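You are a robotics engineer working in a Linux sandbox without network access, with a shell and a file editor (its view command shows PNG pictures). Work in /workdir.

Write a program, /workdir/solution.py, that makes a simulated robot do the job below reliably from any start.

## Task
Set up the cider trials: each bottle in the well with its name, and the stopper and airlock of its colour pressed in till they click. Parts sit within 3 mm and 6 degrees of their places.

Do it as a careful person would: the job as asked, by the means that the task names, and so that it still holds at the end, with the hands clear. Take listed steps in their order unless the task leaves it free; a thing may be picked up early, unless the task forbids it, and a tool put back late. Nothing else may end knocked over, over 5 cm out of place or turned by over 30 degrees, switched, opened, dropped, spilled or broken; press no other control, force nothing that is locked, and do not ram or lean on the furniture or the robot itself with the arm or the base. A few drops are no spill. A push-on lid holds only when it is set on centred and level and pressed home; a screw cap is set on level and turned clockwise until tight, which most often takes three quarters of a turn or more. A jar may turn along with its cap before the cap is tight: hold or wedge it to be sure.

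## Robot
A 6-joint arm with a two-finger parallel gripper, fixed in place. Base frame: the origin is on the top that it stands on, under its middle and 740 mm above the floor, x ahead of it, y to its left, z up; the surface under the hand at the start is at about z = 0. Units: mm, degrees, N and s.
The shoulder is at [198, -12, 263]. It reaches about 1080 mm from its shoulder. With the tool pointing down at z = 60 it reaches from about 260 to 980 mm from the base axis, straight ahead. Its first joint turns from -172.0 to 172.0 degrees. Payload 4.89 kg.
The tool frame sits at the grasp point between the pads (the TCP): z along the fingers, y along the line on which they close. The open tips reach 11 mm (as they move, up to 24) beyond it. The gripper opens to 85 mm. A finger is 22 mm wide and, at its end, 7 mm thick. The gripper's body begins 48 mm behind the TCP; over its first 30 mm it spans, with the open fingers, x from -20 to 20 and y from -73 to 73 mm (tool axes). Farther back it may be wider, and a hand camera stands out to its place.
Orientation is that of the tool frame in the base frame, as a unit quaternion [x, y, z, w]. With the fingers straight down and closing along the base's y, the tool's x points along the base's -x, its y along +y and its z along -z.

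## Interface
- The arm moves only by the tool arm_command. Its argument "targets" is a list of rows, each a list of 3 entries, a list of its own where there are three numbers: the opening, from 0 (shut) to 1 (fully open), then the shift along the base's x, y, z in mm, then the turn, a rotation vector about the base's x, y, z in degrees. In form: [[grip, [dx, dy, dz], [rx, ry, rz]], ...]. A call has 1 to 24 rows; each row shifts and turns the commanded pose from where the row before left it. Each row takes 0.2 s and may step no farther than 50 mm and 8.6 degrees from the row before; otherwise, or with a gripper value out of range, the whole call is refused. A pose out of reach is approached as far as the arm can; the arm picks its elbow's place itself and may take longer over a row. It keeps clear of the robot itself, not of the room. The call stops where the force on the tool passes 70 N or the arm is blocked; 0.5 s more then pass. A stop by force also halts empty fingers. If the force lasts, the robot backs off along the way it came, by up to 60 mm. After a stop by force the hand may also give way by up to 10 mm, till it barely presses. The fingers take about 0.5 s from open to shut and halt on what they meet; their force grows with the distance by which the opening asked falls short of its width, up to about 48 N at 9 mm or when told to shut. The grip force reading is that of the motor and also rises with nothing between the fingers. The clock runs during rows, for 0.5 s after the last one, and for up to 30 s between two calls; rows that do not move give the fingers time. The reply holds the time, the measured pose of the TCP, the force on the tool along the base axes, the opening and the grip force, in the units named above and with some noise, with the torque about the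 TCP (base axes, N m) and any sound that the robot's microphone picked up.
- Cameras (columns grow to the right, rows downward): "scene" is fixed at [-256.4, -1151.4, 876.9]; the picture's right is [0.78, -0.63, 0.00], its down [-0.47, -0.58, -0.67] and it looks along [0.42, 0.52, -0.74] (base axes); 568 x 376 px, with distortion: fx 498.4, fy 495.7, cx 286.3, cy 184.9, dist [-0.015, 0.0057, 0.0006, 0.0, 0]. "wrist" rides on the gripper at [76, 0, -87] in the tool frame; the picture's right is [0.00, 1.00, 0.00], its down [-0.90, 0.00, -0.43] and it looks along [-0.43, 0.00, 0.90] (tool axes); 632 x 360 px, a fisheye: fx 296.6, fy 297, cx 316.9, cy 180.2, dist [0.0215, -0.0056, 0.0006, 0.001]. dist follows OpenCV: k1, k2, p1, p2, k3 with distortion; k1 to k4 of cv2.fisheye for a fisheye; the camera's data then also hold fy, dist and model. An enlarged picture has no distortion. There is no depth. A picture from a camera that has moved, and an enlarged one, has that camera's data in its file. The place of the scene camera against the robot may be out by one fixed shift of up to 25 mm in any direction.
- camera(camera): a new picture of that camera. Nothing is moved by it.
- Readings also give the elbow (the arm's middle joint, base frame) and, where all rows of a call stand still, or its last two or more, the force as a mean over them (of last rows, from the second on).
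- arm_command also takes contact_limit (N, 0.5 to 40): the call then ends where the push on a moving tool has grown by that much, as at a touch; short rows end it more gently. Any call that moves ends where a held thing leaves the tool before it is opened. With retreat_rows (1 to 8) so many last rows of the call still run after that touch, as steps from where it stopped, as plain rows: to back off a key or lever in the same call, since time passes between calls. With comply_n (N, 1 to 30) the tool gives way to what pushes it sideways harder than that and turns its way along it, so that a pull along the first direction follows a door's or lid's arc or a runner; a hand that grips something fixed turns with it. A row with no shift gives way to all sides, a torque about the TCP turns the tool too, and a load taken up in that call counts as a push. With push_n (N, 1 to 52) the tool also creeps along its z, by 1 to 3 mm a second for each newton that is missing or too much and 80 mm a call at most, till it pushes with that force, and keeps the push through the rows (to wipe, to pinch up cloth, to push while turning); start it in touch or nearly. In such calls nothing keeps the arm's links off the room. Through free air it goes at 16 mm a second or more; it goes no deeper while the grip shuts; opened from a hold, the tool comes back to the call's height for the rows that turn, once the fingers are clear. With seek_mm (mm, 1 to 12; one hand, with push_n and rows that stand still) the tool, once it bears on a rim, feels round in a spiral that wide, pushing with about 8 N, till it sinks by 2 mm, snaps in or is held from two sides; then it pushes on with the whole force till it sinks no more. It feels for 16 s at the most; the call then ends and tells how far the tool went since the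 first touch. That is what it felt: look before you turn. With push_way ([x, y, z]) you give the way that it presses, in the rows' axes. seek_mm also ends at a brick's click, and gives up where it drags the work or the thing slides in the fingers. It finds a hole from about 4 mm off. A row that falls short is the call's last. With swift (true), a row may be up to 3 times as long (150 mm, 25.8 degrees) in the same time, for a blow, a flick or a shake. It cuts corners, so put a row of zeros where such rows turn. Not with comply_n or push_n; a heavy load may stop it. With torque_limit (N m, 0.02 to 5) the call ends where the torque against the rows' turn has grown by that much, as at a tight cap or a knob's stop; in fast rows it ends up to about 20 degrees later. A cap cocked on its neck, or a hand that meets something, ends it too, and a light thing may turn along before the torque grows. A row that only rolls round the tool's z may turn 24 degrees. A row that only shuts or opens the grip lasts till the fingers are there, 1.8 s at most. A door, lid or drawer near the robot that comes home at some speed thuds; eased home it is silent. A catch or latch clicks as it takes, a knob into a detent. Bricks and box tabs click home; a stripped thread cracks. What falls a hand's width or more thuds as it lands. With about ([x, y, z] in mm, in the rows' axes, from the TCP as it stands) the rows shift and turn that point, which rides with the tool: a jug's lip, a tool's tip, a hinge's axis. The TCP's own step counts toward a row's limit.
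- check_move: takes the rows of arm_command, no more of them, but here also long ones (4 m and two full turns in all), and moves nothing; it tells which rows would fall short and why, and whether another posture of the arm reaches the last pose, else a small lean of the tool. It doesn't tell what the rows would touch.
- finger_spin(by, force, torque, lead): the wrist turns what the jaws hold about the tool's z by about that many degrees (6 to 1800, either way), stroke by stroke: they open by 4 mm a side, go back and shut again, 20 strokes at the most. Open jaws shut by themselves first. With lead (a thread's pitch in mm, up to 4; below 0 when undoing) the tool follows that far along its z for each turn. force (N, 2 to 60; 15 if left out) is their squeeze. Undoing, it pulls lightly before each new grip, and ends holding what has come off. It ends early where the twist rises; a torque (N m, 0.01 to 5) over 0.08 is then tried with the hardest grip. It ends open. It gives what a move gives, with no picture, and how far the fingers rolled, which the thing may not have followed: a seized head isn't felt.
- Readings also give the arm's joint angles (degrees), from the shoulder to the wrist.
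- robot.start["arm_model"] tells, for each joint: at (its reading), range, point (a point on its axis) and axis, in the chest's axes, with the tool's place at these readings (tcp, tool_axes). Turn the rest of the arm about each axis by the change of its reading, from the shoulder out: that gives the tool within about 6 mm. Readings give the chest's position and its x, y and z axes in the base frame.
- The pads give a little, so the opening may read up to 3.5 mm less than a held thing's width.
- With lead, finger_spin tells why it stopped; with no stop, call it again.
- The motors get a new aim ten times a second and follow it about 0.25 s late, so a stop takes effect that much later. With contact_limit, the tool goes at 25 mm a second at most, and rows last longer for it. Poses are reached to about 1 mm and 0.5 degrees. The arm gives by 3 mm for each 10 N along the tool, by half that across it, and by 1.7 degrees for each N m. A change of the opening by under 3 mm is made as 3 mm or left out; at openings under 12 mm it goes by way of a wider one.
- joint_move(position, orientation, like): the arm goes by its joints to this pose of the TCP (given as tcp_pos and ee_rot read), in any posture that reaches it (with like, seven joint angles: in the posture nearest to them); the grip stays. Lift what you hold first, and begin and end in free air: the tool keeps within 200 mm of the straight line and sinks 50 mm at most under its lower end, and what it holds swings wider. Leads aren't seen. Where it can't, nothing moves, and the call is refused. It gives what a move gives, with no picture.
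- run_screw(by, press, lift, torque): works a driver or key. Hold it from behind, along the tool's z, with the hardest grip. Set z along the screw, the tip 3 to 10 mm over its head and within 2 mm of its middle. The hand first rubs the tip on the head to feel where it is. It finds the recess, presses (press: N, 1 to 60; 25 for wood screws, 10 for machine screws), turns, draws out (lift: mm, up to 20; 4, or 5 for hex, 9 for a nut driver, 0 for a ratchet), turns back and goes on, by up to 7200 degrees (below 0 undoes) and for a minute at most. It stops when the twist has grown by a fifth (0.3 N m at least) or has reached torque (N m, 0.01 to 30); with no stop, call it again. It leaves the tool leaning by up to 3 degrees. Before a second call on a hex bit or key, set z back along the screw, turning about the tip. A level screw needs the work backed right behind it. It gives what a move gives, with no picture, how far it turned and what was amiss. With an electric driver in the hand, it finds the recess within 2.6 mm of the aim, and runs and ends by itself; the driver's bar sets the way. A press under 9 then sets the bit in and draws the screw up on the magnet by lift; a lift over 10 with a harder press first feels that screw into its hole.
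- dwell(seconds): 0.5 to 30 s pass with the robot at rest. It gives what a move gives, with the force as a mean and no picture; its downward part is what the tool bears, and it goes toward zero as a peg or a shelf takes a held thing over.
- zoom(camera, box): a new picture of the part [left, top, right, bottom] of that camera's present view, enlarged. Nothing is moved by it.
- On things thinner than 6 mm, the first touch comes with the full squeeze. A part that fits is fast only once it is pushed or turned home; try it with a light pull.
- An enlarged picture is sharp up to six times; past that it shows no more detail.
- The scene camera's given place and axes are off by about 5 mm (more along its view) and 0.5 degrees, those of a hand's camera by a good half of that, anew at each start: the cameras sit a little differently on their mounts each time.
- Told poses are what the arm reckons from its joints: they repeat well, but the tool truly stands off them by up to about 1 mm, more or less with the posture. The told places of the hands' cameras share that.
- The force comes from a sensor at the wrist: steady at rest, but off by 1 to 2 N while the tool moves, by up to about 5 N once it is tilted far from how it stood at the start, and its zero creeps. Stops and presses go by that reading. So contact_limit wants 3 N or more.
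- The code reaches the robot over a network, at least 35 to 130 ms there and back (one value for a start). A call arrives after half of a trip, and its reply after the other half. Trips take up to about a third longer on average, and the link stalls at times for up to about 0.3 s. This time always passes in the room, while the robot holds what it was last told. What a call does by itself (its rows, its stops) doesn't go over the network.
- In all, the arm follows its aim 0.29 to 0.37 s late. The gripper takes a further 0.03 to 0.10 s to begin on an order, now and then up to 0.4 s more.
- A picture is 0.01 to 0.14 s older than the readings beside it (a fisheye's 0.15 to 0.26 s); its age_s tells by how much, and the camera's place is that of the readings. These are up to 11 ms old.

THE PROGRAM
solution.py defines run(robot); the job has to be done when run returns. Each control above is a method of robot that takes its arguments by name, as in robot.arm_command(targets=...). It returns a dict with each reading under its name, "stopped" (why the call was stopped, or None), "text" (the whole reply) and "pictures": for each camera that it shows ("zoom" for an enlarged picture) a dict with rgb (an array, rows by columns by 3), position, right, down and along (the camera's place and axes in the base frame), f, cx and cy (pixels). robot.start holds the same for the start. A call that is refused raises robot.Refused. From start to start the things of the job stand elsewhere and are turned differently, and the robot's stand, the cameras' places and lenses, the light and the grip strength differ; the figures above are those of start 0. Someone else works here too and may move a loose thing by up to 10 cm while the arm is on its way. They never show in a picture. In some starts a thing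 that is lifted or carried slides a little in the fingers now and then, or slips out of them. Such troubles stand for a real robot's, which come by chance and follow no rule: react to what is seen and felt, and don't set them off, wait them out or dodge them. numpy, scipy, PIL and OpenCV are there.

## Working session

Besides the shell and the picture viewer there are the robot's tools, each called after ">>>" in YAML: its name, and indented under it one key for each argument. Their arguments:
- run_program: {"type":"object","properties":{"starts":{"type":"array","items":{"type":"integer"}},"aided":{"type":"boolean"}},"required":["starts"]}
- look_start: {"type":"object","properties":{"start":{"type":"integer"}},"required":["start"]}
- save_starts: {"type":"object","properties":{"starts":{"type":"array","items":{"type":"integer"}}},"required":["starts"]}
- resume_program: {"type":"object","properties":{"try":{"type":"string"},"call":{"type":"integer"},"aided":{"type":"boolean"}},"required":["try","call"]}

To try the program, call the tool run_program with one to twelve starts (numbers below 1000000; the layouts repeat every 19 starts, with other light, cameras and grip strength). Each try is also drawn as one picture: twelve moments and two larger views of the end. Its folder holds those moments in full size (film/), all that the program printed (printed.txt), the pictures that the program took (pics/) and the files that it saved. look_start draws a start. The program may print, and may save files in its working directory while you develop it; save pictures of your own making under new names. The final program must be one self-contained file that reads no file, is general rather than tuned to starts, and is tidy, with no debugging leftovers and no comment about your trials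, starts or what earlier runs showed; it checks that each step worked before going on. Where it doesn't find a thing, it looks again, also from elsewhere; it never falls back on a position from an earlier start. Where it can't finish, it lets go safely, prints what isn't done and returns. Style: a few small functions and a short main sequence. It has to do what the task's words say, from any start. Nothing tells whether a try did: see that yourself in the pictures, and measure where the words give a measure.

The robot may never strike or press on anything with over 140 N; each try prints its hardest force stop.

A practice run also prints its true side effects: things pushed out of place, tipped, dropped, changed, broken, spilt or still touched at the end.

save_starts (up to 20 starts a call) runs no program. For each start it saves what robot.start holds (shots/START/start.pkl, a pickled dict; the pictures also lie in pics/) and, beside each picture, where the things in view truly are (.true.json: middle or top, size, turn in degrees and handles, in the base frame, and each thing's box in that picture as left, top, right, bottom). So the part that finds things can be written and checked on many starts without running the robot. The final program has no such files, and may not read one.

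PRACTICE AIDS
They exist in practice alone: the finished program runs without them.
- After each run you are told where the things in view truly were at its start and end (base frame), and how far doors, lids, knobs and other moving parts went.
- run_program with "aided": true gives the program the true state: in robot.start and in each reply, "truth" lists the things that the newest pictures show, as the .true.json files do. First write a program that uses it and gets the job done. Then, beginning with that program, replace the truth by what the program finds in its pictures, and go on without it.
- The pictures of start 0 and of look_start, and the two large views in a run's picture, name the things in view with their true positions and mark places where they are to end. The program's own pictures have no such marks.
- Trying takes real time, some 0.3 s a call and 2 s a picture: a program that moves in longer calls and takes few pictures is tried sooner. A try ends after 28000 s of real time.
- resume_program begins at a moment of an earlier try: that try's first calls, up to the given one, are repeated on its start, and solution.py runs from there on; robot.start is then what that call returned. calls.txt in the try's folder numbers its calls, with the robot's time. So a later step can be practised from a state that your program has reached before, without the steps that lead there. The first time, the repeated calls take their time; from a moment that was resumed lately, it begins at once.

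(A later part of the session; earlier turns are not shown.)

```bash
cd /workdir; cat src/b_vision.py; cat dev/lib.py; cat dev/e5.py; cat dev/t_scene.py; cat dev/tile.py
```

```text
# ---------------------------------------------------------------- pictures

def ramp(value, low, high):
    return np.clip((value - low) / (high - low), 0, 1)


def blur(image, sigma):
    return cv2.GaussianBlur(image, (0, 0), sigma)


def wood_tone(rgb):
    """Logarithm of the table's colour, from a picture that the table fills for the most part."""
    logs = np.log(rgb.reshape(-1, 3) + 6.0)
    green, blue = logs[:, 1] - logs[:, 0], logs[:, 2] - logs[:, 0]
    return np.median(logs[(blue < -0.5) & (green > 0.55 * blue) & (logs[:, 0] > 4.2)], 0)


def colour_maps(rgb, wood):
    """Maps of what each pixel looks like, judged against the wood so that the light doesn't matter."""
    logs = np.log(blur(rgb.astype(np.float32), 0.7) + 6)
    green, blue = logs[..., 1] - logs[..., 0], logs[..., 2] - logs[..., 0]
    wood_green, wood_blue = (wood[1:] - wood[0]).astype(np.float32)
    hue = green - blue * wood_green / wood_blue
    light = logs[..., 1] - np.float32(wood[1])
    lit = ramp(logs.max(-1), 2.9, 3.4)
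    greenish = ramp(green, -0.16, -0.02)
    maps = {"red": ramp(-hue, 0.24, 0.42) * ramp(-green / (0.1 + abs(blue)), 0.58, 0.7) * lit,
            "yellow": ramp(hue, 0.07, 0.2) * (1 - greenish) * ramp(-blue, 0.45, 0.8) * lit,
            "green": ramp(hue, 0.1, 0.25) * greenish * ramp(logs[..., 1], 2.5, 3.0),
            "white": ramp(blue / wood_blue, 0.62, 0.45) * ramp(light, -0.3, 0.0),
            "dark": ramp(light, -0.35, -0.9), "light": light}
    woody = ramp(abs(hue), 0.14, 0.08) * ramp(blue / wood_blue, 0.5, 0.65)
    maps["coloured"] = np.maximum.reduce([maps[colour] for colour in COLOURS])
    maps["knobbly"] = ramp(blur(np.maximum(light - blur(light, 2.5), 0) * cv2.erode(woody, None), 3), 0.01, 0.06)
    return maps


class View:
    """An undistorted picture and the place that it was taken from."""

    def __init__(self, picture, wood=None, mount=np.eye(4), free_below=np.inf):
        self.rgb, self.focal = picture["rgb"], picture["f"]
        self.middle = np.array([picture["cx"], picture["cy"]])
        self.told = frame(np.asarray(picture["position"]), picture["along"], picture["right"])
        self.mount = mount
        self.maps = colour_maps(self.rgb, wood_tone(self.rgb) if wood is None else wood)
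        self.size = np.array([self.rgb.shape[1], min(self.rgb.shape[0], self.middle[1] + free_below * self.focal)])

    @property
    def eye(self):
        return (self.told @ self.mount)[:3, 3]

    def project(self, points):
        pose = self.told @ self.mount
        local = (points - pose[:3, 3]) @ pose[:3, :3]
        return self.middle + self.focal * local[..., :2] / np.maximum(local[..., 2:], 1)

    def shows(self, pixels):
        return np.all((pixels >= 0) & (pixels < self.size - 1), -1)

    def sample(self, name, points):
        """The map's values at these points, and whether the picture shows them."""
        pixels = self.project(points)
        seen = self.shows(pixels)
        column, row = np.moveaxis(np.where(seen[..., None], pixels + 0.5, 0).astype(int), -1, 0)
        return self.maps[name][row, column] * seen, seen


def mean_over(views, name, points):
    values, seen = np.sum([view.sample(name, points) for view in views], 0)
    return values / np.maximum(seen, 1)


# ---------------------------------------------------------------- searching pictures for a shape

def best_guesses(score, guesses, spread, count):
    """Climbs from the best distinct guesses (rows of place and direction); gives them best first."""
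    marks = np.concatenate([score(batch) for batch in np.array_split(guesses, len(guesses) // 4000 + 1)])
    starts = []
    while len(starts) < count and marks.max() > -np.inf:
        starts.append(guesses[np.argmax(marks)])
        alike = (np.linalg.norm(guesses[:, :3] - starts[-1][:3], axis=1) < 3 * spread[0])
        marks[alike & (guesses[:, 3:] @ starts[-1][3:] > 0.6)] = -np.inf
    best, random = np.array(starts), np.random.default_rng(0)
    for step in 0.78 ** np.arange(10):
        trials = best[:, None] + step * np.array(spread) * random.normal(size=(len(best), 60, 6))
        trials[:, 0], trials[..., 3:] = best, unit(trials[..., 3:])
        marks = score(trials.reshape(-1, 6)).reshape(len(best), -1)
        best = trials[np.arange(len(best)), marks.argmax(1)]
    order = np.argsort(-marks.max(1))
    return best[order], marks.max(1)[order]


def plate_points(x):
    return grid(x + np.array([-32, -16, 0, 16, 32]), PLATE_OFFSET + np.array([-9, 9]), [RACK_TOP])


def leaflet_points(across, up):
    return grid(across, up) @ np.array([[1, 0, 0], [0, LEAFLET_LEAN / LEAFLET_HEIGHT, 1]])


# Looks of the fixtures in their own frames: (map, weight, points).
LOOKS = {
    "rack": [("coloured", 1.0, np.vstack([plate_points(x) for x in WELLS])),
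             ("coloured", -0.7, grid((-133, -45, 45, 133), (-53, -25, 25), [RACK_TOP])),
             ("dark", 0.5, np.vstack([circle(16, (x, 0, RACK_TOP), 5) for x in WELLS])),
             ("white", -1.0, grid((-110, -40, 40, 110), (-100, 75), [0]))],
    "leaflet": [("white", 0.6, leaflet_points(np.linspace(-203, 203, 12), (6, 60, 130, 200, 255))),
                ("white", 0.4, leaflet_points(np.linspace(-204, 204, 14), [5])),
                ("white", -0.6, grid(np.linspace(-200, 200, 12), (-6, -25), [0])),
                ("white", -0.4, leaflet_points((-230, -216, 216, 230), (5, 25, 50)))],
    "board": [("knobbly", 0.7, np.array([(x, s * y, z) for x, y in SOCKETS for s, z in ((1, 26), (-1, 12))])),
              ("knobbly", -0.3, grid((-115, -60, 0, 60, 115), (-75, 75), [0])),
              ("light", 0.5, np.vstack([circle(9, (x, y, 26), 5) for x, y in SOCKETS])),
              ("light", 0.3, np.vstack([circle(11.5, (x, -y, 12), 5) for x, y in SOCKETS])),
              ("dark", 0.5, np.array([(x, y, 25) for x, y in SOCKETS])),
              ("dark", -0.6, grid((-80, -27, 27, 80), (-45, 0, 45), [6]))],
}


def find_fixture(name, views, around, span, step):
    """The pose of the rack, the leaflet or the board near a point, and how well it matches."""
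    def score(guesses, looks=LOOKS[name]):
        poses = frame(guesses[:, :3], UP, guesses[:, 3:])
        return sum(weight * mean_over(views, look, apply(poses, points)).mean(1) for look, weight, points in looks)

    reach = np.arange(-span, span + 1, step)
    spots = grid(around[0] + reach, around[1] + reach, [0], np.arange(0, 360, 10))
    guesses = np.hstack([spots[:, :3], heading(spots[:, 3])])
    look, _, points = LOOKS[name][0]
    rough = score(guesses, [(look, 1, points[::len(points) // 6])])
    best, marks = best_guesses(score, guesses[np.argsort(-rough)[:6000]], (step / 2, step / 2, 0, 0.07, 0.07, 0), 16)
    return frame(best[0, :3], UP, best[0, 3:]), marks[0]


def well_colours(views, rack):
    """Which well has which name, told by the colour of its plate."""
    match = {(colour, x): mean_over(views, colour, apply(rack, plate_points(x))).mean()
             for colour in COLOURS for x in WELLS}
    order = max(itertools.permutations(WELLS), key=lambda xs: sum(match[pair] for pair in zip(COLOURS, xs)))
    return dict(zip(COLOURS, order))


@lru_cache
def stencils(kind):
    """For each 10 degrees of viewing angle: points and weights, + on the part's colour and - beside it."""
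    size, count, random = 100, 70, np.random.default_rng(0)
    points, weights = np.zeros((19, 2 * count, 3)), np.zeros((19, 2 * count))
    discs = [(h, np.interp(h, *np.transpose(rings)), 1 + coloured) for coloured, *rings in kind.pieces
             for h in np.arange(rings[0][0], rings[-1][0], 0.5)]
    discs += [(kind.half_length, kind.hole[1], 1)] if kind.hole else []
    for index, view_angle in enumerate(np.radians(np.arange(0, 181, 10))):
        cos, sin = np.cos(view_angle), np.sin(view_angle)
        paint, depth = np.zeros((2, 2 * size, 2 * size), np.float32)
        for h, r, value in sorted(discs, key=lambda disc: disc[0] * cos):
            for image, grow, fill in ((paint, 0, value), (depth, 7, h * cos)):
                axes = (round(r * abs(cos) + grow), round(r + grow))
                cv2.ellipse(image, (round(size + h * sin), size), axes, 0, 0, 360, float(fill), -1)
        inside = cv2.erode((paint == 2).astype(np.uint8), None) > 0
        gap = cv2.distanceTransform((paint != 2).astype(np.uint8), cv2.DIST_L2, 3)
        if inside.sum() > 150:
            rows, columns = np.hstack([np.array(np.nonzero(area))[:, random.choice(area.sum(), count, False)]
                                       for area in (inside, (gap > 1) & (gap < 6.5))])
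            points[index] = np.column_stack([columns - size, rows - size, depth[rows, columns]])
            weights[index] = np.repeat([1, -1], count) / count
    return points, weights


def lowest_point(kind, centres, axes):
    heights, radii = kind.rings.T
    upright = axes[:, 2:]
    return centres[:, 2] + (heights * upright - radii * np.sqrt(np.maximum(1 - upright ** 2, 0))).min(1)


def likeness(kind, colour, views, guesses):
    """How well a part at each guess would explain the colour in the pictures, 1 at the most."""
    points, weights = stencils(kind)
    centres, axes = guesses[:, :3], guesses[:, 3:]
    total, count = 0, 0.25
    for view in views:
        toward = unit(view.eye - centres)
        index = np.round(angle(toward, axes) / 10).astype(int)
        values, seen = view.sample(colour, apply(frame(centres, toward, axes + 1e-4), points[index]))
        counts = (seen.mean(1) > 0.9) & (weights[index, 0] > 0)
        total, count = total + counts * np.sum(values * weights[index], 1), count + counts
    return total / count


def resting_guesses(kind, spots):
    """Each spot with the part upright, upside down, leaning and lying in all directions."""
    tilts = (0, 90) if kind is BOTTLE else (0, 50, 90, 130, 180)
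    axes = np.array([np.sin(np.radians(tilt)) * heading(yaw) + np.cos(np.radians(tilt)) * UP
                     for tilt in tilts for yaw in (np.arange(0.0, 360, 30) if tilt % 180 else np.zeros(1))])
    guesses = np.hstack([np.repeat(spots, len(axes), 0), np.tile(axes, (len(spots), 1))])
    floor = lowest_point(kind, guesses[:, :3], guesses[:, 3:])
    return guesses[(floor > -8) & (floor < RACK_TOP + 8)]


def find_part(kind, colour, views, world, around, span):
    """Likely places of a part near a point, best first, each with its mark."""
    def score(guesses):
        floor = lowest_point(kind, guesses[:, :3], guesses[:, 3:])
        intrusion = np.maximum(kind.rings[:, 1].max() - 4 - world.distance(guesses[:, :3]), 0)
        return likeness(kind, colour, views, guesses) - 0.03 * intrusion - 0.002 * floor.clip(0) + 0.02 * floor.clip(None, 0)

    step = 10 if kind is BOTTLE else 7
    reach = np.arange(-span, span + 1, step)
    spots = grid(around[0] + reach, around[1] + reach, (28, 42, 60) if kind is BOTTLE else (15, 25, 36, 48))
    spots = spots[mean_over(views, colour, spots) > 0.4]
    spots = spots[world.distance(spots) > 8]
    guesses = resting_guesses(kind, spots)
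    if kind is BOTTLE:
        guesses = np.vstack([guesses, resting_guesses(kind, spots * (1, 1, 0) + kind.half_length * UP)])
    if not len(guesses):
        return []
    best, marks = best_guesses(score, guesses, (5, 5, 3, 0.2, 0.2, 0.2), 8)
    return [(Part(kind, colour, frame(guess[:3], guess[3:])), mark) for guess, mark in zip(best, marks)]
import sys,pickle,json,glob,time,os
src=''.join(open(f).read() for f in sorted(glob.glob('/workdir/src/[a-z]_*.py')))
exec(compile(src,'solution_all','exec'))
np.set_printoptions(precision=2,suppress=True,linewidth=200)
S=[s for s in range(19) if s!=11]
def truth(s):
    T={}
    for cam in ['scene','wrist']:
        for t in json.load(open(f'/workdir/shots/{s}/pics/000_{cam}.true.json'))['things']: T[t['name']]=t
    return T
NAMES={'red bottle':'sweet cider bottle','yellow bottle':'dry cider bottle','green bottle':'perry bottle'}
def dots(im,view,P,col,r=1):
    for u in view.project(P): cv2.circle(im,(int(u[0]*16),int(u[1]*16)),r*16,col,-1,cv2.LINE_AA,4)
def mosaic(ims,cols,out='/workdir/dev/t.png',H=None):
    if H: ims=[cv2.resize(i,(i.shape[1]*H//i.shape[0],H),interpolation=cv2.INTER_AREA) for i in ims]
    h=max(i.shape[0] for i in ims); w=max(i.shape[1] for i in ims)
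    ims=[cv2.copyMakeBorder(i,0,h-i.shape[0],0,w-i.shape[1],0) for i in ims]
    while len(ims)%cols: ims.append(np.zeros_like(ims[0]))
    cv2.imwrite(out,np.vstack([np.hstack(ims[i:i+cols]) for i in range(0,len(ims),cols)])[:,:,::-1])
import pickle
class Arm:
    def __init__(self, robot):
        self.robot, self.grip = robot, 1.0
        self.note(robot.start)
    def note(self, reply):
        self.pose = np.eye(4); self.pose[:3, :3] = Rotation.from_quat(reply["ee_rot"]).as_matrix(); self.pose[:3, 3] = reply["tcp_pos"]
        self.joints = np.delete(reply["joint angles"], 2)
    def through(self, poses):
        rows=[]; A=self.pose
        for B in poses:
            d=B[:3,3]-A[:3,3]; w=Rotation.from_matrix(B[:3,:3]@A[:3,:3].T).as_rotvec(degrees=True)
            n=int(max(np.linalg.norm(d)/48,np.linalg.norm(w)/8.4))+1
            rows+=[[self.grip,(d/n).tolist(),(w/n).tolist()]]*n; A=B
        rows+=[[self.grip,[0,0,0],[0,0,0]]]
        for i in range(0,len(rows),24):
            r=self.robot.arm_command(targets=rows[i:i+24]); self.note(r)
            if r['stopped'] or 'out of reach' in r['text']: print(r['text'][:300])
def run(robot):
    a=Arm(robot); sc=robot.start['pictures']['scene']
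    P=sc['position']-sc['along']*sc['position'][2]/sc['along'][2]; print(P)
    w=World(); out=[]
    rad=unit((P-SHOULDER)*(1,1,0))
    for k,(off,tilt,box) in enumerate(((0,0,[116,0,516,240]),(-200,10,[0,0,632,230]),(200,25,[146,0,486,230]))):
        Q=P+off*rad
        d=unit(UP-np.tan(np.radians(tilt))*rad)
        C=frame(Q+600*d,-d,heading(np.arange(0,360,15.)))@turned(np.array([-13.,0,0]))
        T=C@np.linalg.inv(CAMERA); q=inverse(T); g=clearance(w,q,85)
        cost=np.where(g>10,100*(1-abs(C[:,:3,0]@rad))+np.abs(q-a.joints).max(1)*.05,np.inf); i=np.argmin(cost)
        if not np.isfinite(cost[i]): print('no view',k); continue
        route=find_route(w,a.joints,q[i],85); a.through(list(forward(route[2:-1:3])[0])+[T[i]])
        p=robot.zoom(camera='wrist',box=box)['pictures']['zoom']; print(T[i][:3,3].round(),a.pose[:3,3],p['f'],p['cx'],p['cy'],p['rgb'].shape); p['T']=a.pose; out.append(p)
    pickle.dump(out,open('views.pkl','wb'))
from lib import *
ims=[]
for s in S:
    sc=pickle.load(open(f'shots/{s}/start.pkl','rb'))['pictures']['scene']; P=sc['position']-sc['along']*sc['position'][2]/sc['along'][2]
    v=View(sc); t=time.time()
    R,m=find_fixture('rack',[v],P,400,14); t1=time.time()-t
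    Lf,m2=find_fixture('leaflet',[v],R[:3,3],500,20); 
    tr=truth(s).get('leaflet')
    print(s,R[:2,3],round(np.degrees(np.arctan2(R[1,0],R[0,0]))),round(m,2),well_colours([v],R),'| leaf',(Lf@[0,96,0,1])[:2],round(np.degrees(np.arctan2(Lf[1,0],Lf[0,0]))),round(m2,2),tr and (tr['centre'],tr['yaw']),(np.linalg.inv(R)@Lf)[:2,3],round(t1,1),round(time.time()-t,1))
    im=sc['rgb'].copy()
    for n,T in (('rack',R),('leaflet',Lf)):
        for _,w,p in LOOKS[n]: dots(im,v,apply(T,p),(0,255,255) if w>0 else (255,0,255))
    ims.append(im)
mosaic(ims[::3],3)
import sys, cv2, numpy as np
# usage: tile.py out cols height files...
out, cols, H = sys.argv[1], int(sys.argv[2]), int(sys.argv[3])
ims=[]
for f in sys.argv[4:]:
    im=cv2.imread(f); s=H/im.shape[0]
    im=cv2.resize(im,(int(im.shape[1]*s),H),interpolation=cv2.INTER_AREA if s<1 else cv2.INTER_CUBIC)
    cv2.putText(im,'/'.join(f.split('/')[-1:]).replace('.png',''),(3,14),0,0.45,(255,255,0),1); ims.append(im)
W=max(i.shape[1] for i in ims)
ims=[cv2.copyMakeBorder(i,0,0,0,W-i.shape[1],0) for i in ims]
while len(ims)%cols: ims.append(np.zeros_like(ims[0]))
cv2.imwrite(out,np.vstack([np.hstack(ims[i:i+cols]) for i in range(0,len(ims),cols)]))
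```

View /workdir/dev/t.png

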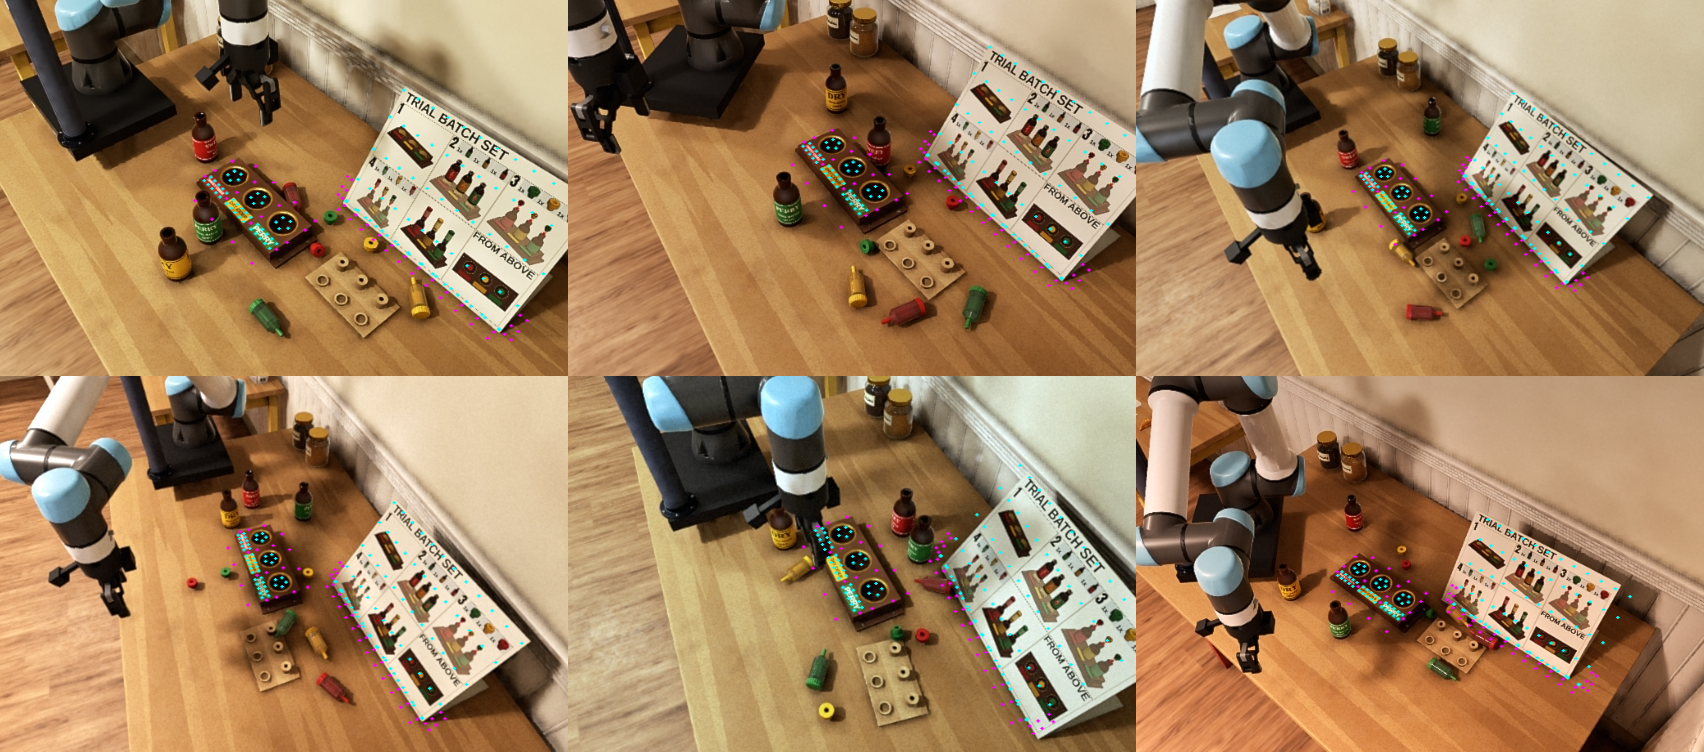

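```bash
cd /workdir; ls runs/005_start1 runs/005_start1/pics runs/006_start1 runs/008_start1 runs/010_start0 runs/010_start0/pics; cat shots/1/pics/000_scene.true.json | head -c 2500; cat dev/base.py
```

```text
runs/005_start1:
al_top2.pkl
al_top2.png
bo_side.pkl
bo_side.png
bo_top.pkl
bo_top.png
calls.txt
film
film.png
full.pkl
full.png
pics
printed.txt
rack-170.pkl
rack-170.png
rack-90.pkl
rack-90.png
rack0.pkl
rack0.png
rack90.pkl
rack90.png
rack_side.pkl
rack_side.png
solution.py
st_side.pkl
st_side.png
st_top.pkl
st_top.png
yal_top.pkl
yal_top.png

runs/005_start1/pics:
000_scene.json
000_scene.png
000_wrist.json
000_wrist.png
013_zoom.json
013_zoom.png
020_zoom.json
020_zoom.png
027_zoom.json
027_zoom.png
034_zoom.json
034_zoom.png
041_zoom.json
041_zoom.png
048_zoom.json
048_zoom.png
055_zoom.json
055_zoom.png
062_zoom.json
062_zoom.png
069_zoom.json
069_zoom.png
078_zoom.json
078_zoom.png
087_zoom.json
087_zoom.png
089_wrist.json
089_wrist.png

runs/006_start1:
al_held.pkl
al_held.png
al_in.pkl
al_in.png
al_over.pkl
al_over.png
al_overz.pkl
al_overz.png
bot_held.pkl
bot_held.png
bot_in.pkl
bot_in.png
calls.txt
film
film.png
pics
printed.txt
solution.py
st_held.pkl
st_held.png
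st_in.pkl
st_in.png
st_over.pkl
st_over.png
st_overz.pkl
st_overz.png
x.pkl
x.png

runs/008_start1:
al_held.pkl
al_held.png
al_in.pkl
al_in.png
al_over.pkl
al_over.png
al_overz.pkl
al_overz.png
al_pre.pkl
al_pre.png
calls.txt
film
film.png
g-48_42.pkl
g-48_42.png
g42_0.pkl
g42_0.png
g42_28.pkl
g42_28.png
g42_42.pkl
g42_42.png
g42_56.pkl
g42_56.png
g42_85.pkl
g42_85.png
pics
printed.txt
solution.py
x.pkl
x.png

runs/010_start0:
calls.txt
film
film.png
pics
printed.txt
solution.py
views.pkl

runs/010_start0/pics:
000_scene.json
000_scene.png
000_wrist.json
000_wrist.png
002_zoom.json
002_zoom.png
005_zoom.json
005_zoom.png
007_zoom.json
007_zoom.png
{"time_s": 0.0, "things": [{"name": "sweet cider bottle", "centre": [379.0, -359.0, 68.0], "size": [56.0, 56.0, 135.0], "yaw": 102.0, "tilt": 0, "foot_top_z": [0.0, 135.0], "box": [241, 95, 266, 152]}, {"name": "dry cider bottle", "centre": [426.0, -263.0, 68.0], "size": [56.0, 56.0, 135.0], "yaw": 77.0, "tilt": 0, "foot_top_z": [0.0, 135.0], "box": [228, 79, 249, 133]}, {"name": "perry bottle", "centre": [138.0, -613.0, 68.0], "size": [56.0, 56.0, 135.0], "yaw": 138.0, "tilt": 0, "foot_top_z": [0.0, 135.0], "box": [242, 181, 274, 250]}, {"name": "red stopper", "centre": [222.0, -668.0, 13.0], "size": [29.0, 28.0, 26.0], "yaw": -153.0, "tilt": 0, "foot_top_z": [0.0, 26.0], "box": [302, 218, 317, 236]}, {"name": "red airlock", "centre": [363.0, -436.0, 16.0], "size": [34.0, 34.0, 84.0], "yaw": 116.0, "tilt": 89, "foot_top_z": [-2.0, 34.0], "box": [255, 148, 291, 164]}, {"name": "yellow stopper", "centre": [192.0, -921.0, 13.0], "size": [29.0, 28.0, 26.0], "yaw": 152.0, "tilt": 0, "foot_top_z": [0.0, 26.0], "box": [407, 292, 426, 312]}, {"name": "yellow airlock", "centre": [135.0, -511.0, 16.0], "size": [34.0, 34.0, 84.0], "yaw":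 34.0, "tilt": 89, "foot_top_z": [-2.0, 34.0], "box": [208, 200, 231, 232]}, {"name": "green stopper", "centre": [376.0, -686.0, 13.0], "size": [29.0, 28.0, 26.0], "yaw": 79.0, "tilt": 0, "foot_top_z": [0.0, 26.0], "box": [355, 187, 370, 203]}, {"name": "green airlock", "centre": [124.0, -786.0, 16.0], "size": [34.0, 34.0, 84.0], "yaw": -135.0, "tilt": 89, "foot_top_z": [-2.0, 34.0], "box": [313, 260, 336, 304]}, {"name": "airlock board", "centre": [235.0, -765.0, 13.0], "size": [170.0, 100.0, 26.0], "yaw": -90.0, "tilt": 0, "foot_top_z": [0.0, 26.0], "box": [302, 218, 407, 289]}, {"name": "leaflet", "centre": [528.0, -727.0, 133.0], "size": [420.0, 193.0, 265.0], "yaw": -88.0, "tilt": 0, "foot_top_z": [0.0, 265.0], "box": [317, 37, 555, 239]}]}import numpy as np, cv2, pickle
from scipy.spatial.transform import Rotation as Rot
np.set_printoptions(precision=2,suppress=True,linewidth=200)
UP=np.array([0,0,1.])
def unit(v):
    v=np.asarray(v,float); return v/np.linalg.norm(v,axis=-1,keepdims=True)
def pose(R,p):
    T=np.eye(4); T[:3,:3]=R; T[:3,3]=p; return T
def shifted(T,d):
    T=T.copy(); T[:3,3]+=d; return T
def turn(axis,deg): return Rot.from_rotvec(unit(axis)*np.radians(deg)).as_matrix()
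def down(yaw): return turn(UP,yaw)@np.diag([-1.,1,-1])
J=[0,1,3,4,5,6]
def extra(r): return {k:v for k,v in r.items() if k not in('truth','pictures','text','clock','tcp_pos','ee_rot','contact_force','wrist_torque','gripper_width','grasp_force','joint angles','elbow','chest position','chest axes','mean force',"joints allow a turn about the tool's z of") and v is not None}
class Arm:
    def __init__(s,robot):
        s.robot=robot; m=robot.start['arm_model']; c=np.array(robot.start['chest position'])
        s.q0=np.array(m['at'])[J]; s.ax=unit(np.array(m['axis'])[J]); s.pt=np.array(m['point'])[J]+c
        s.lim=np.array(m['range'])[J]; s.T0=pose(Rot.from_matrix(np.array(m['tool_axes']).T).as_matrix(),m['tcp']+c)
        s.grip=1.; s.take(robot.start); s.n=0
    def take(s,r):
        s.r=r
        if 'tcp_pos' in r:
            s.T=pose(Rot.from_quat(r['ee_rot']).as_matrix(),r['tcp_pos']); s.q=np.array(r['joint angles'])[J]
        if 'truth' in r: s.truth={**getattr(s,'truth',{}),**{t['name']:t for t in r['truth']}}
        return r
    def fk(s,q):
        M=np.eye(4); P=[];A=[]
        for a,p,d in zip(s.ax,s.pt,q-s.q0):
            P.append(M[:3,:3]@p+M[:3,3]);A.append(M[:3,:3]@a)
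            R=turn(a,d); M=M@pose(R,p-R@p)
        return M@s.T0,np.array(P),np.array(A)
    def ik(s,T):
        az=np.degrees(np.arctan2(T[1,3],T[0,3]-60))
        q=np.array([az-12,15,90,105,90,0.])
        F=s.fk(q)[0]; q[5]+=np.degrees(np.arctan2(F[:3,1]@T[:3,0],F[:3,0]@T[:3,0]))*np.sign(s.ax[5]@s.T0[:3,2])
        for i in range(60):
            F,P,A=s.fk(q); e=np.r_[T[:3,3]-F[:3,3],300*Rot.from_matrix(T[:3,:3]@F[:3,:3].T).as_rotvec()]
            if np.abs(e).max()<.01: break
            Jm=np.c_[np.cross(A,F[:3,3]-P),300*A].T
            d=np.degrees(np.linalg.solve(Jm.T@Jm+10*np.eye(6),Jm.T@e)); q=q+d/max(1,np.abs(d).max()/20)
        else: return None
        q[5]=(q[5]+180)%360-180
        return q if np.all((q>s.lim[:,0]+2)&(q<s.lim[:,1]-2)) else None
    def rows(s,Ts,step=45,rot=8):
        rows=[];A=s.T
        for B in Ts:
            d=B[:3,3]-A[:3,3]; w=np.degrees(Rot.from_matrix(B[:3,:3]@A[:3,:3].T).as_rotvec())
            n=int(max(np.linalg.norm(d)/step,np.linalg.norm(w)/rot))+1
            rows+=[[s.grip,(d/n).tolist(),(w/n).tolist()]]*n; A=B
        return rows
    def send(s,rows,**k):
        for i in range(0,len(rows),24):
            r=s.take(s.robot.arm_command(targets=rows[i:i+24],**k))
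            ex=extra(r)
            if ex and not (set(ex)<={'heard'}): print('   EXTRA',str(ex)[:260])
            if r['stopped']: break
        return r
    def line(s,T,step=45,**k): return s.send(s.rows([T],step),**k)
    def go(s,T):
        q=s.ik(T)
        if q is None: print('no ik',T[:3,3]); return False
        s.line(s.T) if 0 else 0
        n=int(np.abs(q-s.q).max()/6)+1
        s.send(s.rows([s.fk(s.q+(q-s.q)*i/n)[0] for i in range(1,n)]+[T]))
        s.line(T); return True
    def jaw(s,w):
        s.grip=float(np.clip(w/85,0,1)); return s.send([[s.grip,[0,0,0],[0,0,0]]]*2)
    def st(s,tag=''):
        r=s.r; print(tag,r.get('tcp_pos'),'F',r.get('contact_force'),'w',r.get('gripper_width'),r.get('grasp_force'),r.get('heard',''))
    def shot(s,name,box=None,cam='wrist'):
        r=s.take(s.robot.zoom(camera=cam,box=[int(b) for b in box]) if box is not None else s.robot.camera(camera=cam))
        p=dict(list(r['pictures'].values())[0]); p['T']=s.T; p['truth']=r.get('truth')
        pickle.dump(p,open(f'{name}.pkl','wb')); cv2.imwrite(f'{name}.png',p['rgb'][:,:,::-1]); return p
    def zoom_at(s,name,P,rad,cam='wrist'):
        s.cams=getattr(s,'cams',{}); c=dict(s.cams.get(cam) or s.cams.setdefault(cam,s.shot('x',cam=cam)))
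        if cam=='wrist':
            c['position']=s.T[:3,:3]@CAM+s.T[:3,3]
            for k,v in zip(('right','down','along'),CAMR.T): c[k]=s.T[:3,:3]@v
        v=np.array([c['right'],c['down'],c['along']])@(P-c['position']); r=np.hypot(v[0],v[1])
        u=np.array([c['cx'],c['cy']])+c['f']*v[:2]*(np.arctan2(r,v[2])/r if cam=='wrist' else 1/v[2]); h=rad*c['f']/np.linalg.norm(v)
        H,W=c['rgb'].shape[:2]; return s.shot(name,np.clip([u[0]-h,u[1]-h,u[0]+h,u[1]+h],0,[W,H,W,H]),cam)
CAM=np.array([76,0,-87.]); CAMR=np.array([[0,1,0],[-.903,0,-.43],[-.43,0,.903]]).T
def view(P,dist,yaw,tilt,off=12):
    """tool pose: sight line to P leans tilt deg from the vertical; P seen off deg above picture centre"""
    R=down(yaw); R=turn(R[:,1],25.5-off-tilt)@R
    sight=R@(CAMR@np.array([0,-np.sin(np.radians(off)),np.cos(np.radians(off))]))
    return pose(R,np.asarray(P)-dist*sight-R@CAM)
```

```bash
cd /workdir; python3 dev/tile.py dev/t.png 4 420 runs/005_start1/{al_top2,yal_top,st_top,st_side,bo_top,bo_side,rack0,rack_side}.png; python3 dev/tile.py dev/t2.png 4 420 runs/006_start1/{bot_held,bot_in,st_held,st_overz}.png runs/008_start1/{al_pre,al_held,al_overz,al_in}.png
```

```text
(no output)
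```

View /workdir/dev/t.png

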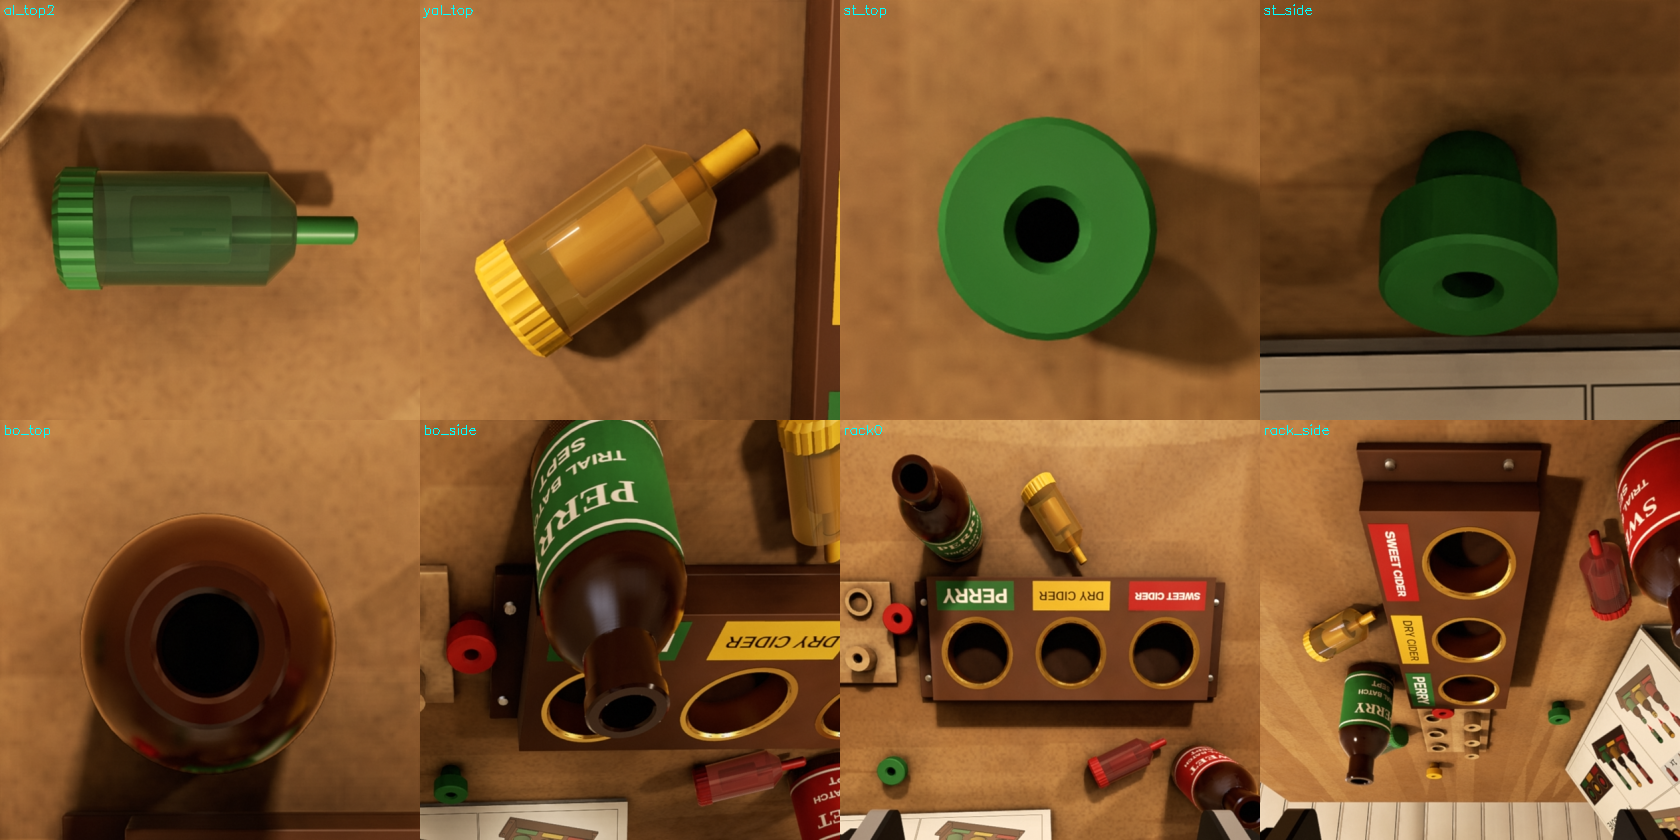

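View /workdir/dev/t2.png

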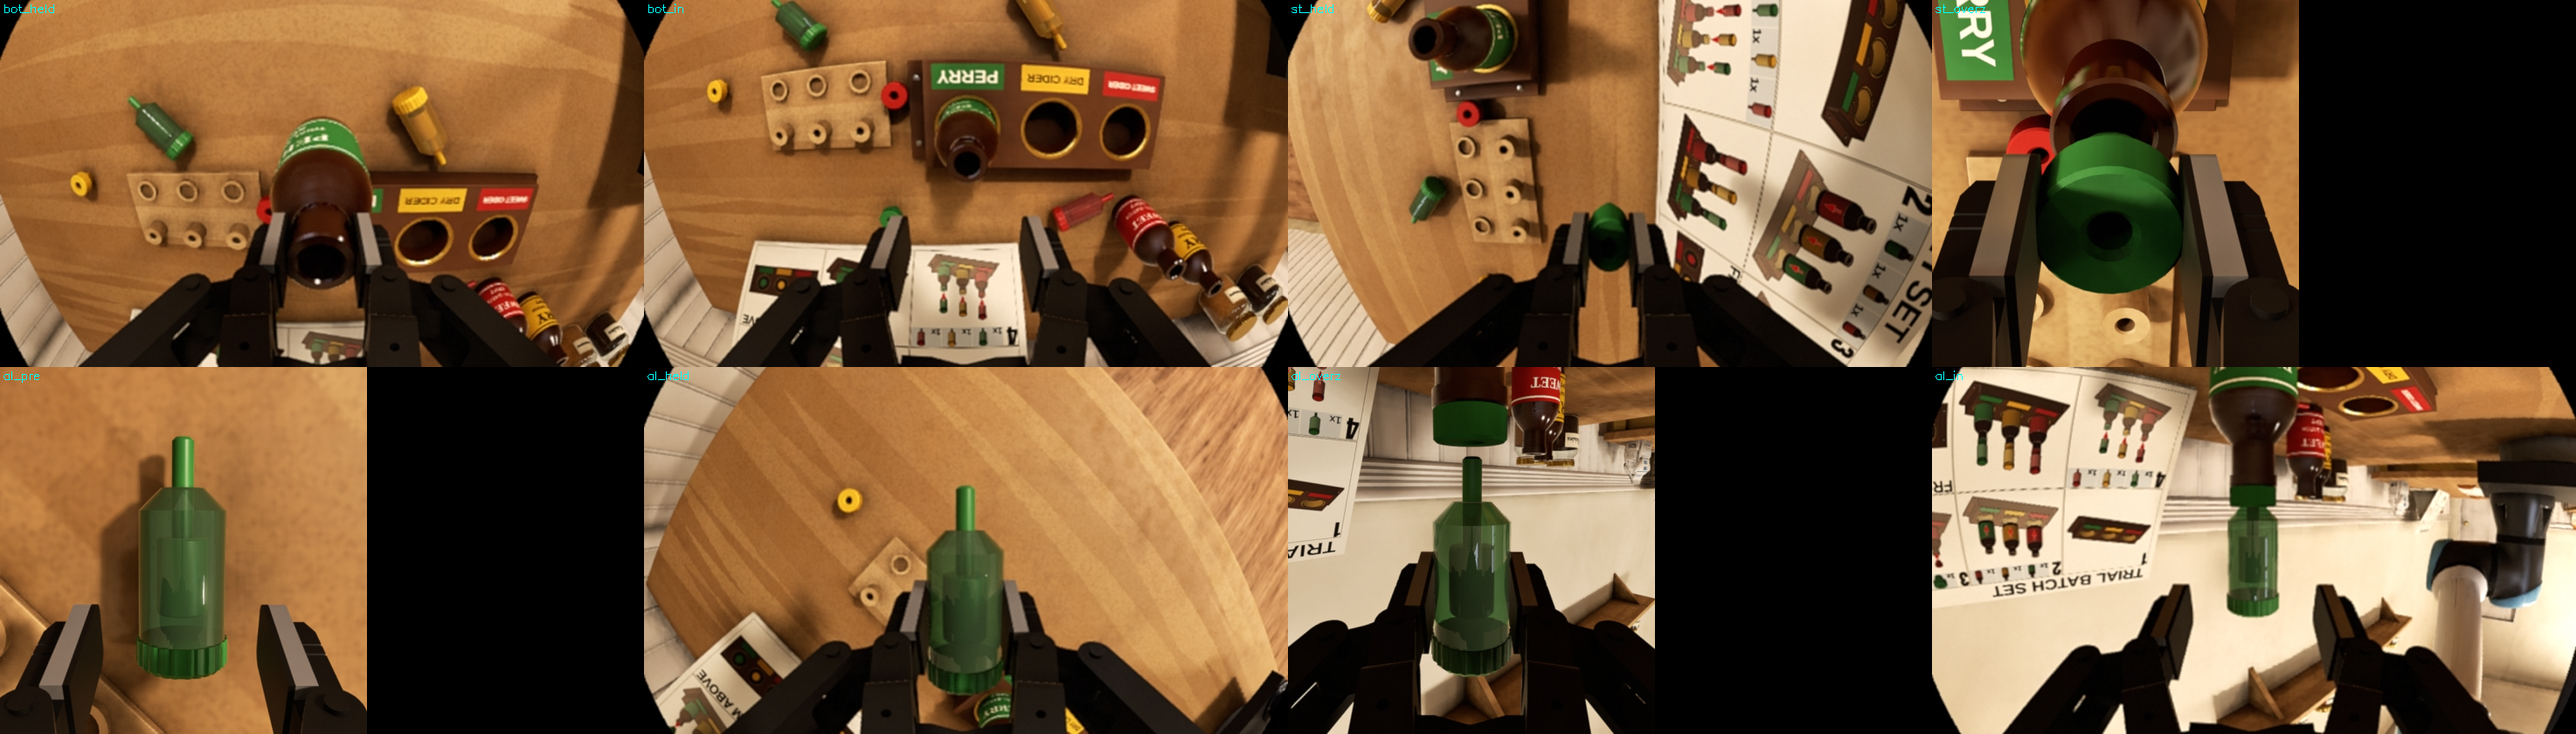

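```bash
cd /workdir; ls start0/pics pics pics/* runs/00[2-4]_start1/pics | head -80; cat runs/008_start1/printed.txt | tail -30; python3 dev/tile.py dev/t.png 2 700 start0/pics/000_scene.png start0/pics/000_wrist.png
```

```text
pics:

runs/002_start1/pics:
000_scene.json
000_scene.png
000_wrist.json
000_wrist.png

runs/003_start1/pics:
000_scene.json
000_scene.png
000_wrist.json
000_wrist.png
001_zoom.json
001_zoom.png
002_zoom.json
002_zoom.png
003_zoom.json
003_zoom.png
004_zoom.json
004_zoom.png
005_zoom.json
005_zoom.png
006_zoom.json
006_zoom.png
007_zoom.json
007_zoom.png
008_zoom.json
008_zoom.png
011_wrist.json
011_wrist.png

runs/004_start1/pics:
000_scene.json
000_scene.png
000_wrist.json
000_wrist.png
013_zoom.json
013_zoom.png
020_zoom.json
020_zoom.png
028_zoom.json
028_zoom.png

start0/pics:
000_scene.json
000_scene.png
000_wrist.json
000_wrist.png
270 [-80.4   41.07 129.39 242.23  99.12   2.99] [-0.   -0.95 -0.31]
285 [-90.34  40.5  132.55 244.44  75.43  -4.84] [ 0.25 -0.92 -0.31]
300 [-99.31  40.07 132.43 239.72  52.95 -14.2 ] [ 0.48 -0.82 -0.31]
315 [-105.46   39.04  129.95  225.61   34.16  -28.6 ] [ 0.67 -0.67 -0.31]
330 [-108.47   34.81  127.04  193.47   21.27  -56.55] [ 0.82 -0.48 -0.31]
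345 [-108.96   27.68  118.76  134.44   18.42 -102.63] [ 0.92 -0.25 -0.31]
[[  -0.22   -0.71    0.67  245.96]
 [  -0.22    0.71    0.67 -599.24]
 [  -0.95   -0.     -0.31  217.02]
 [   0.      0.      0.      1.  ]]
   TRUTH green airlock [255.0, -590.0, 203.0] 1 -135.0
p0 [245.7, -599.1, 214.8] F [-2.3, 2.8, -5.9] w 31.6 50.1 
p1 [245.8, -599.0, 212.7] F [-2.4, 3.2, -6.0] w 31.6 50.2 
p2 [245.6, -599.3, 211.0] F [-2.3, 3.0, -5.7] w 31.6 50.4 
p3 [245.6, -599.1, 209.1] F [-2.2, 3.1, -4.9] w 31.6 50.8 
p4 [245.7, -599.6, 208.4] F [-2.2, 2.4, -1.0] w 31.6 50.4 
p5 [245.7, -599.9, 205.2] F [-2.6, 3.0, -5.7] w 31.6 50.0 
p6 [245.7, -599.9, 203.2] F [-1.9, 2.9, -5.5] w 31.6 50.6 
p7 [245.6, -599.9, 201.3] F [-2.1, 3.3, -5.3] w 31.6 51.3 
p8 [245.6, -599.9, 199.2] F [-2.0, 3.0, -5.6] w 31.6 50.4 
p9 [245.9, -599.9, 197.2] F [-2.6, 2.3, -5.4] w 31.6 50.2 
p10 [245.7, -599.8, 194.9] F [-2.3, 2.6, -5.3] w 31.6 50.3 
p11 [245.6, -599.9, 194.4] F [-2.3, 3.3, -0.3] w 31.6 51.1 
p12 [245.4, -600.1, 194.5] F [-1.9, 3.5, 4.5] w 31.6 51.0 
p13 [245.5, -600.1, 194.3] F [-3.3, 2.7, 10.3] w 31.6 50.2 
p14 [245.1, -600.1, 194.1] F [-3.2, 2.4, 16.6] w 31.6 50.8 
p15 [245.2, -600.1, 193.7] F [-3.7, 2.1, 22.4] w 31.6 50.5 
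p16 [245.4, -600.1, 193.0] F [-2.4, 3.9, 26.3] w 31.6 50.7 snap
   TRUTH green airlock [254.0, -591.0, 179.0] 1 -135.0
   TRUTH green airlock [255.0, -591.0, 179.0] 0 -135.0ls: cannot access 'pics/*': No such file or directory
```

View /workdir/dev/t.png

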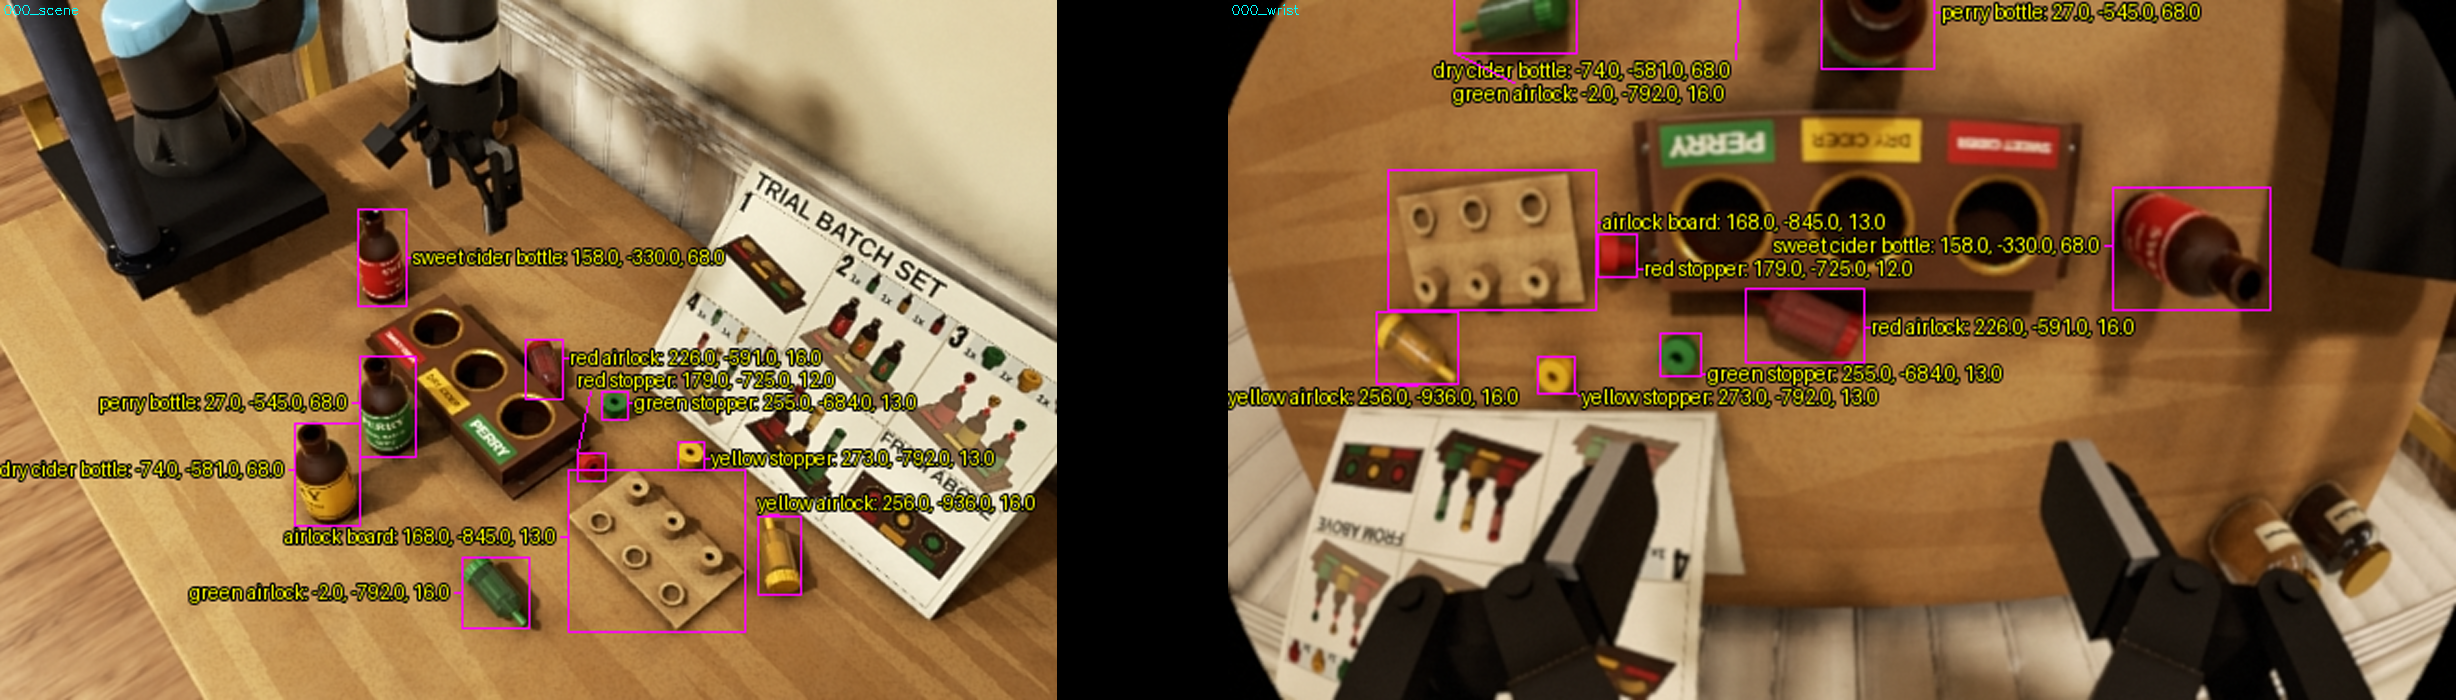

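```bash
cd /workdir; python3 dev/tile.py dev/t.png 3 420 runs/003_start1/pics/00[1-6]_zoom.png
```

```text
(no output)
```

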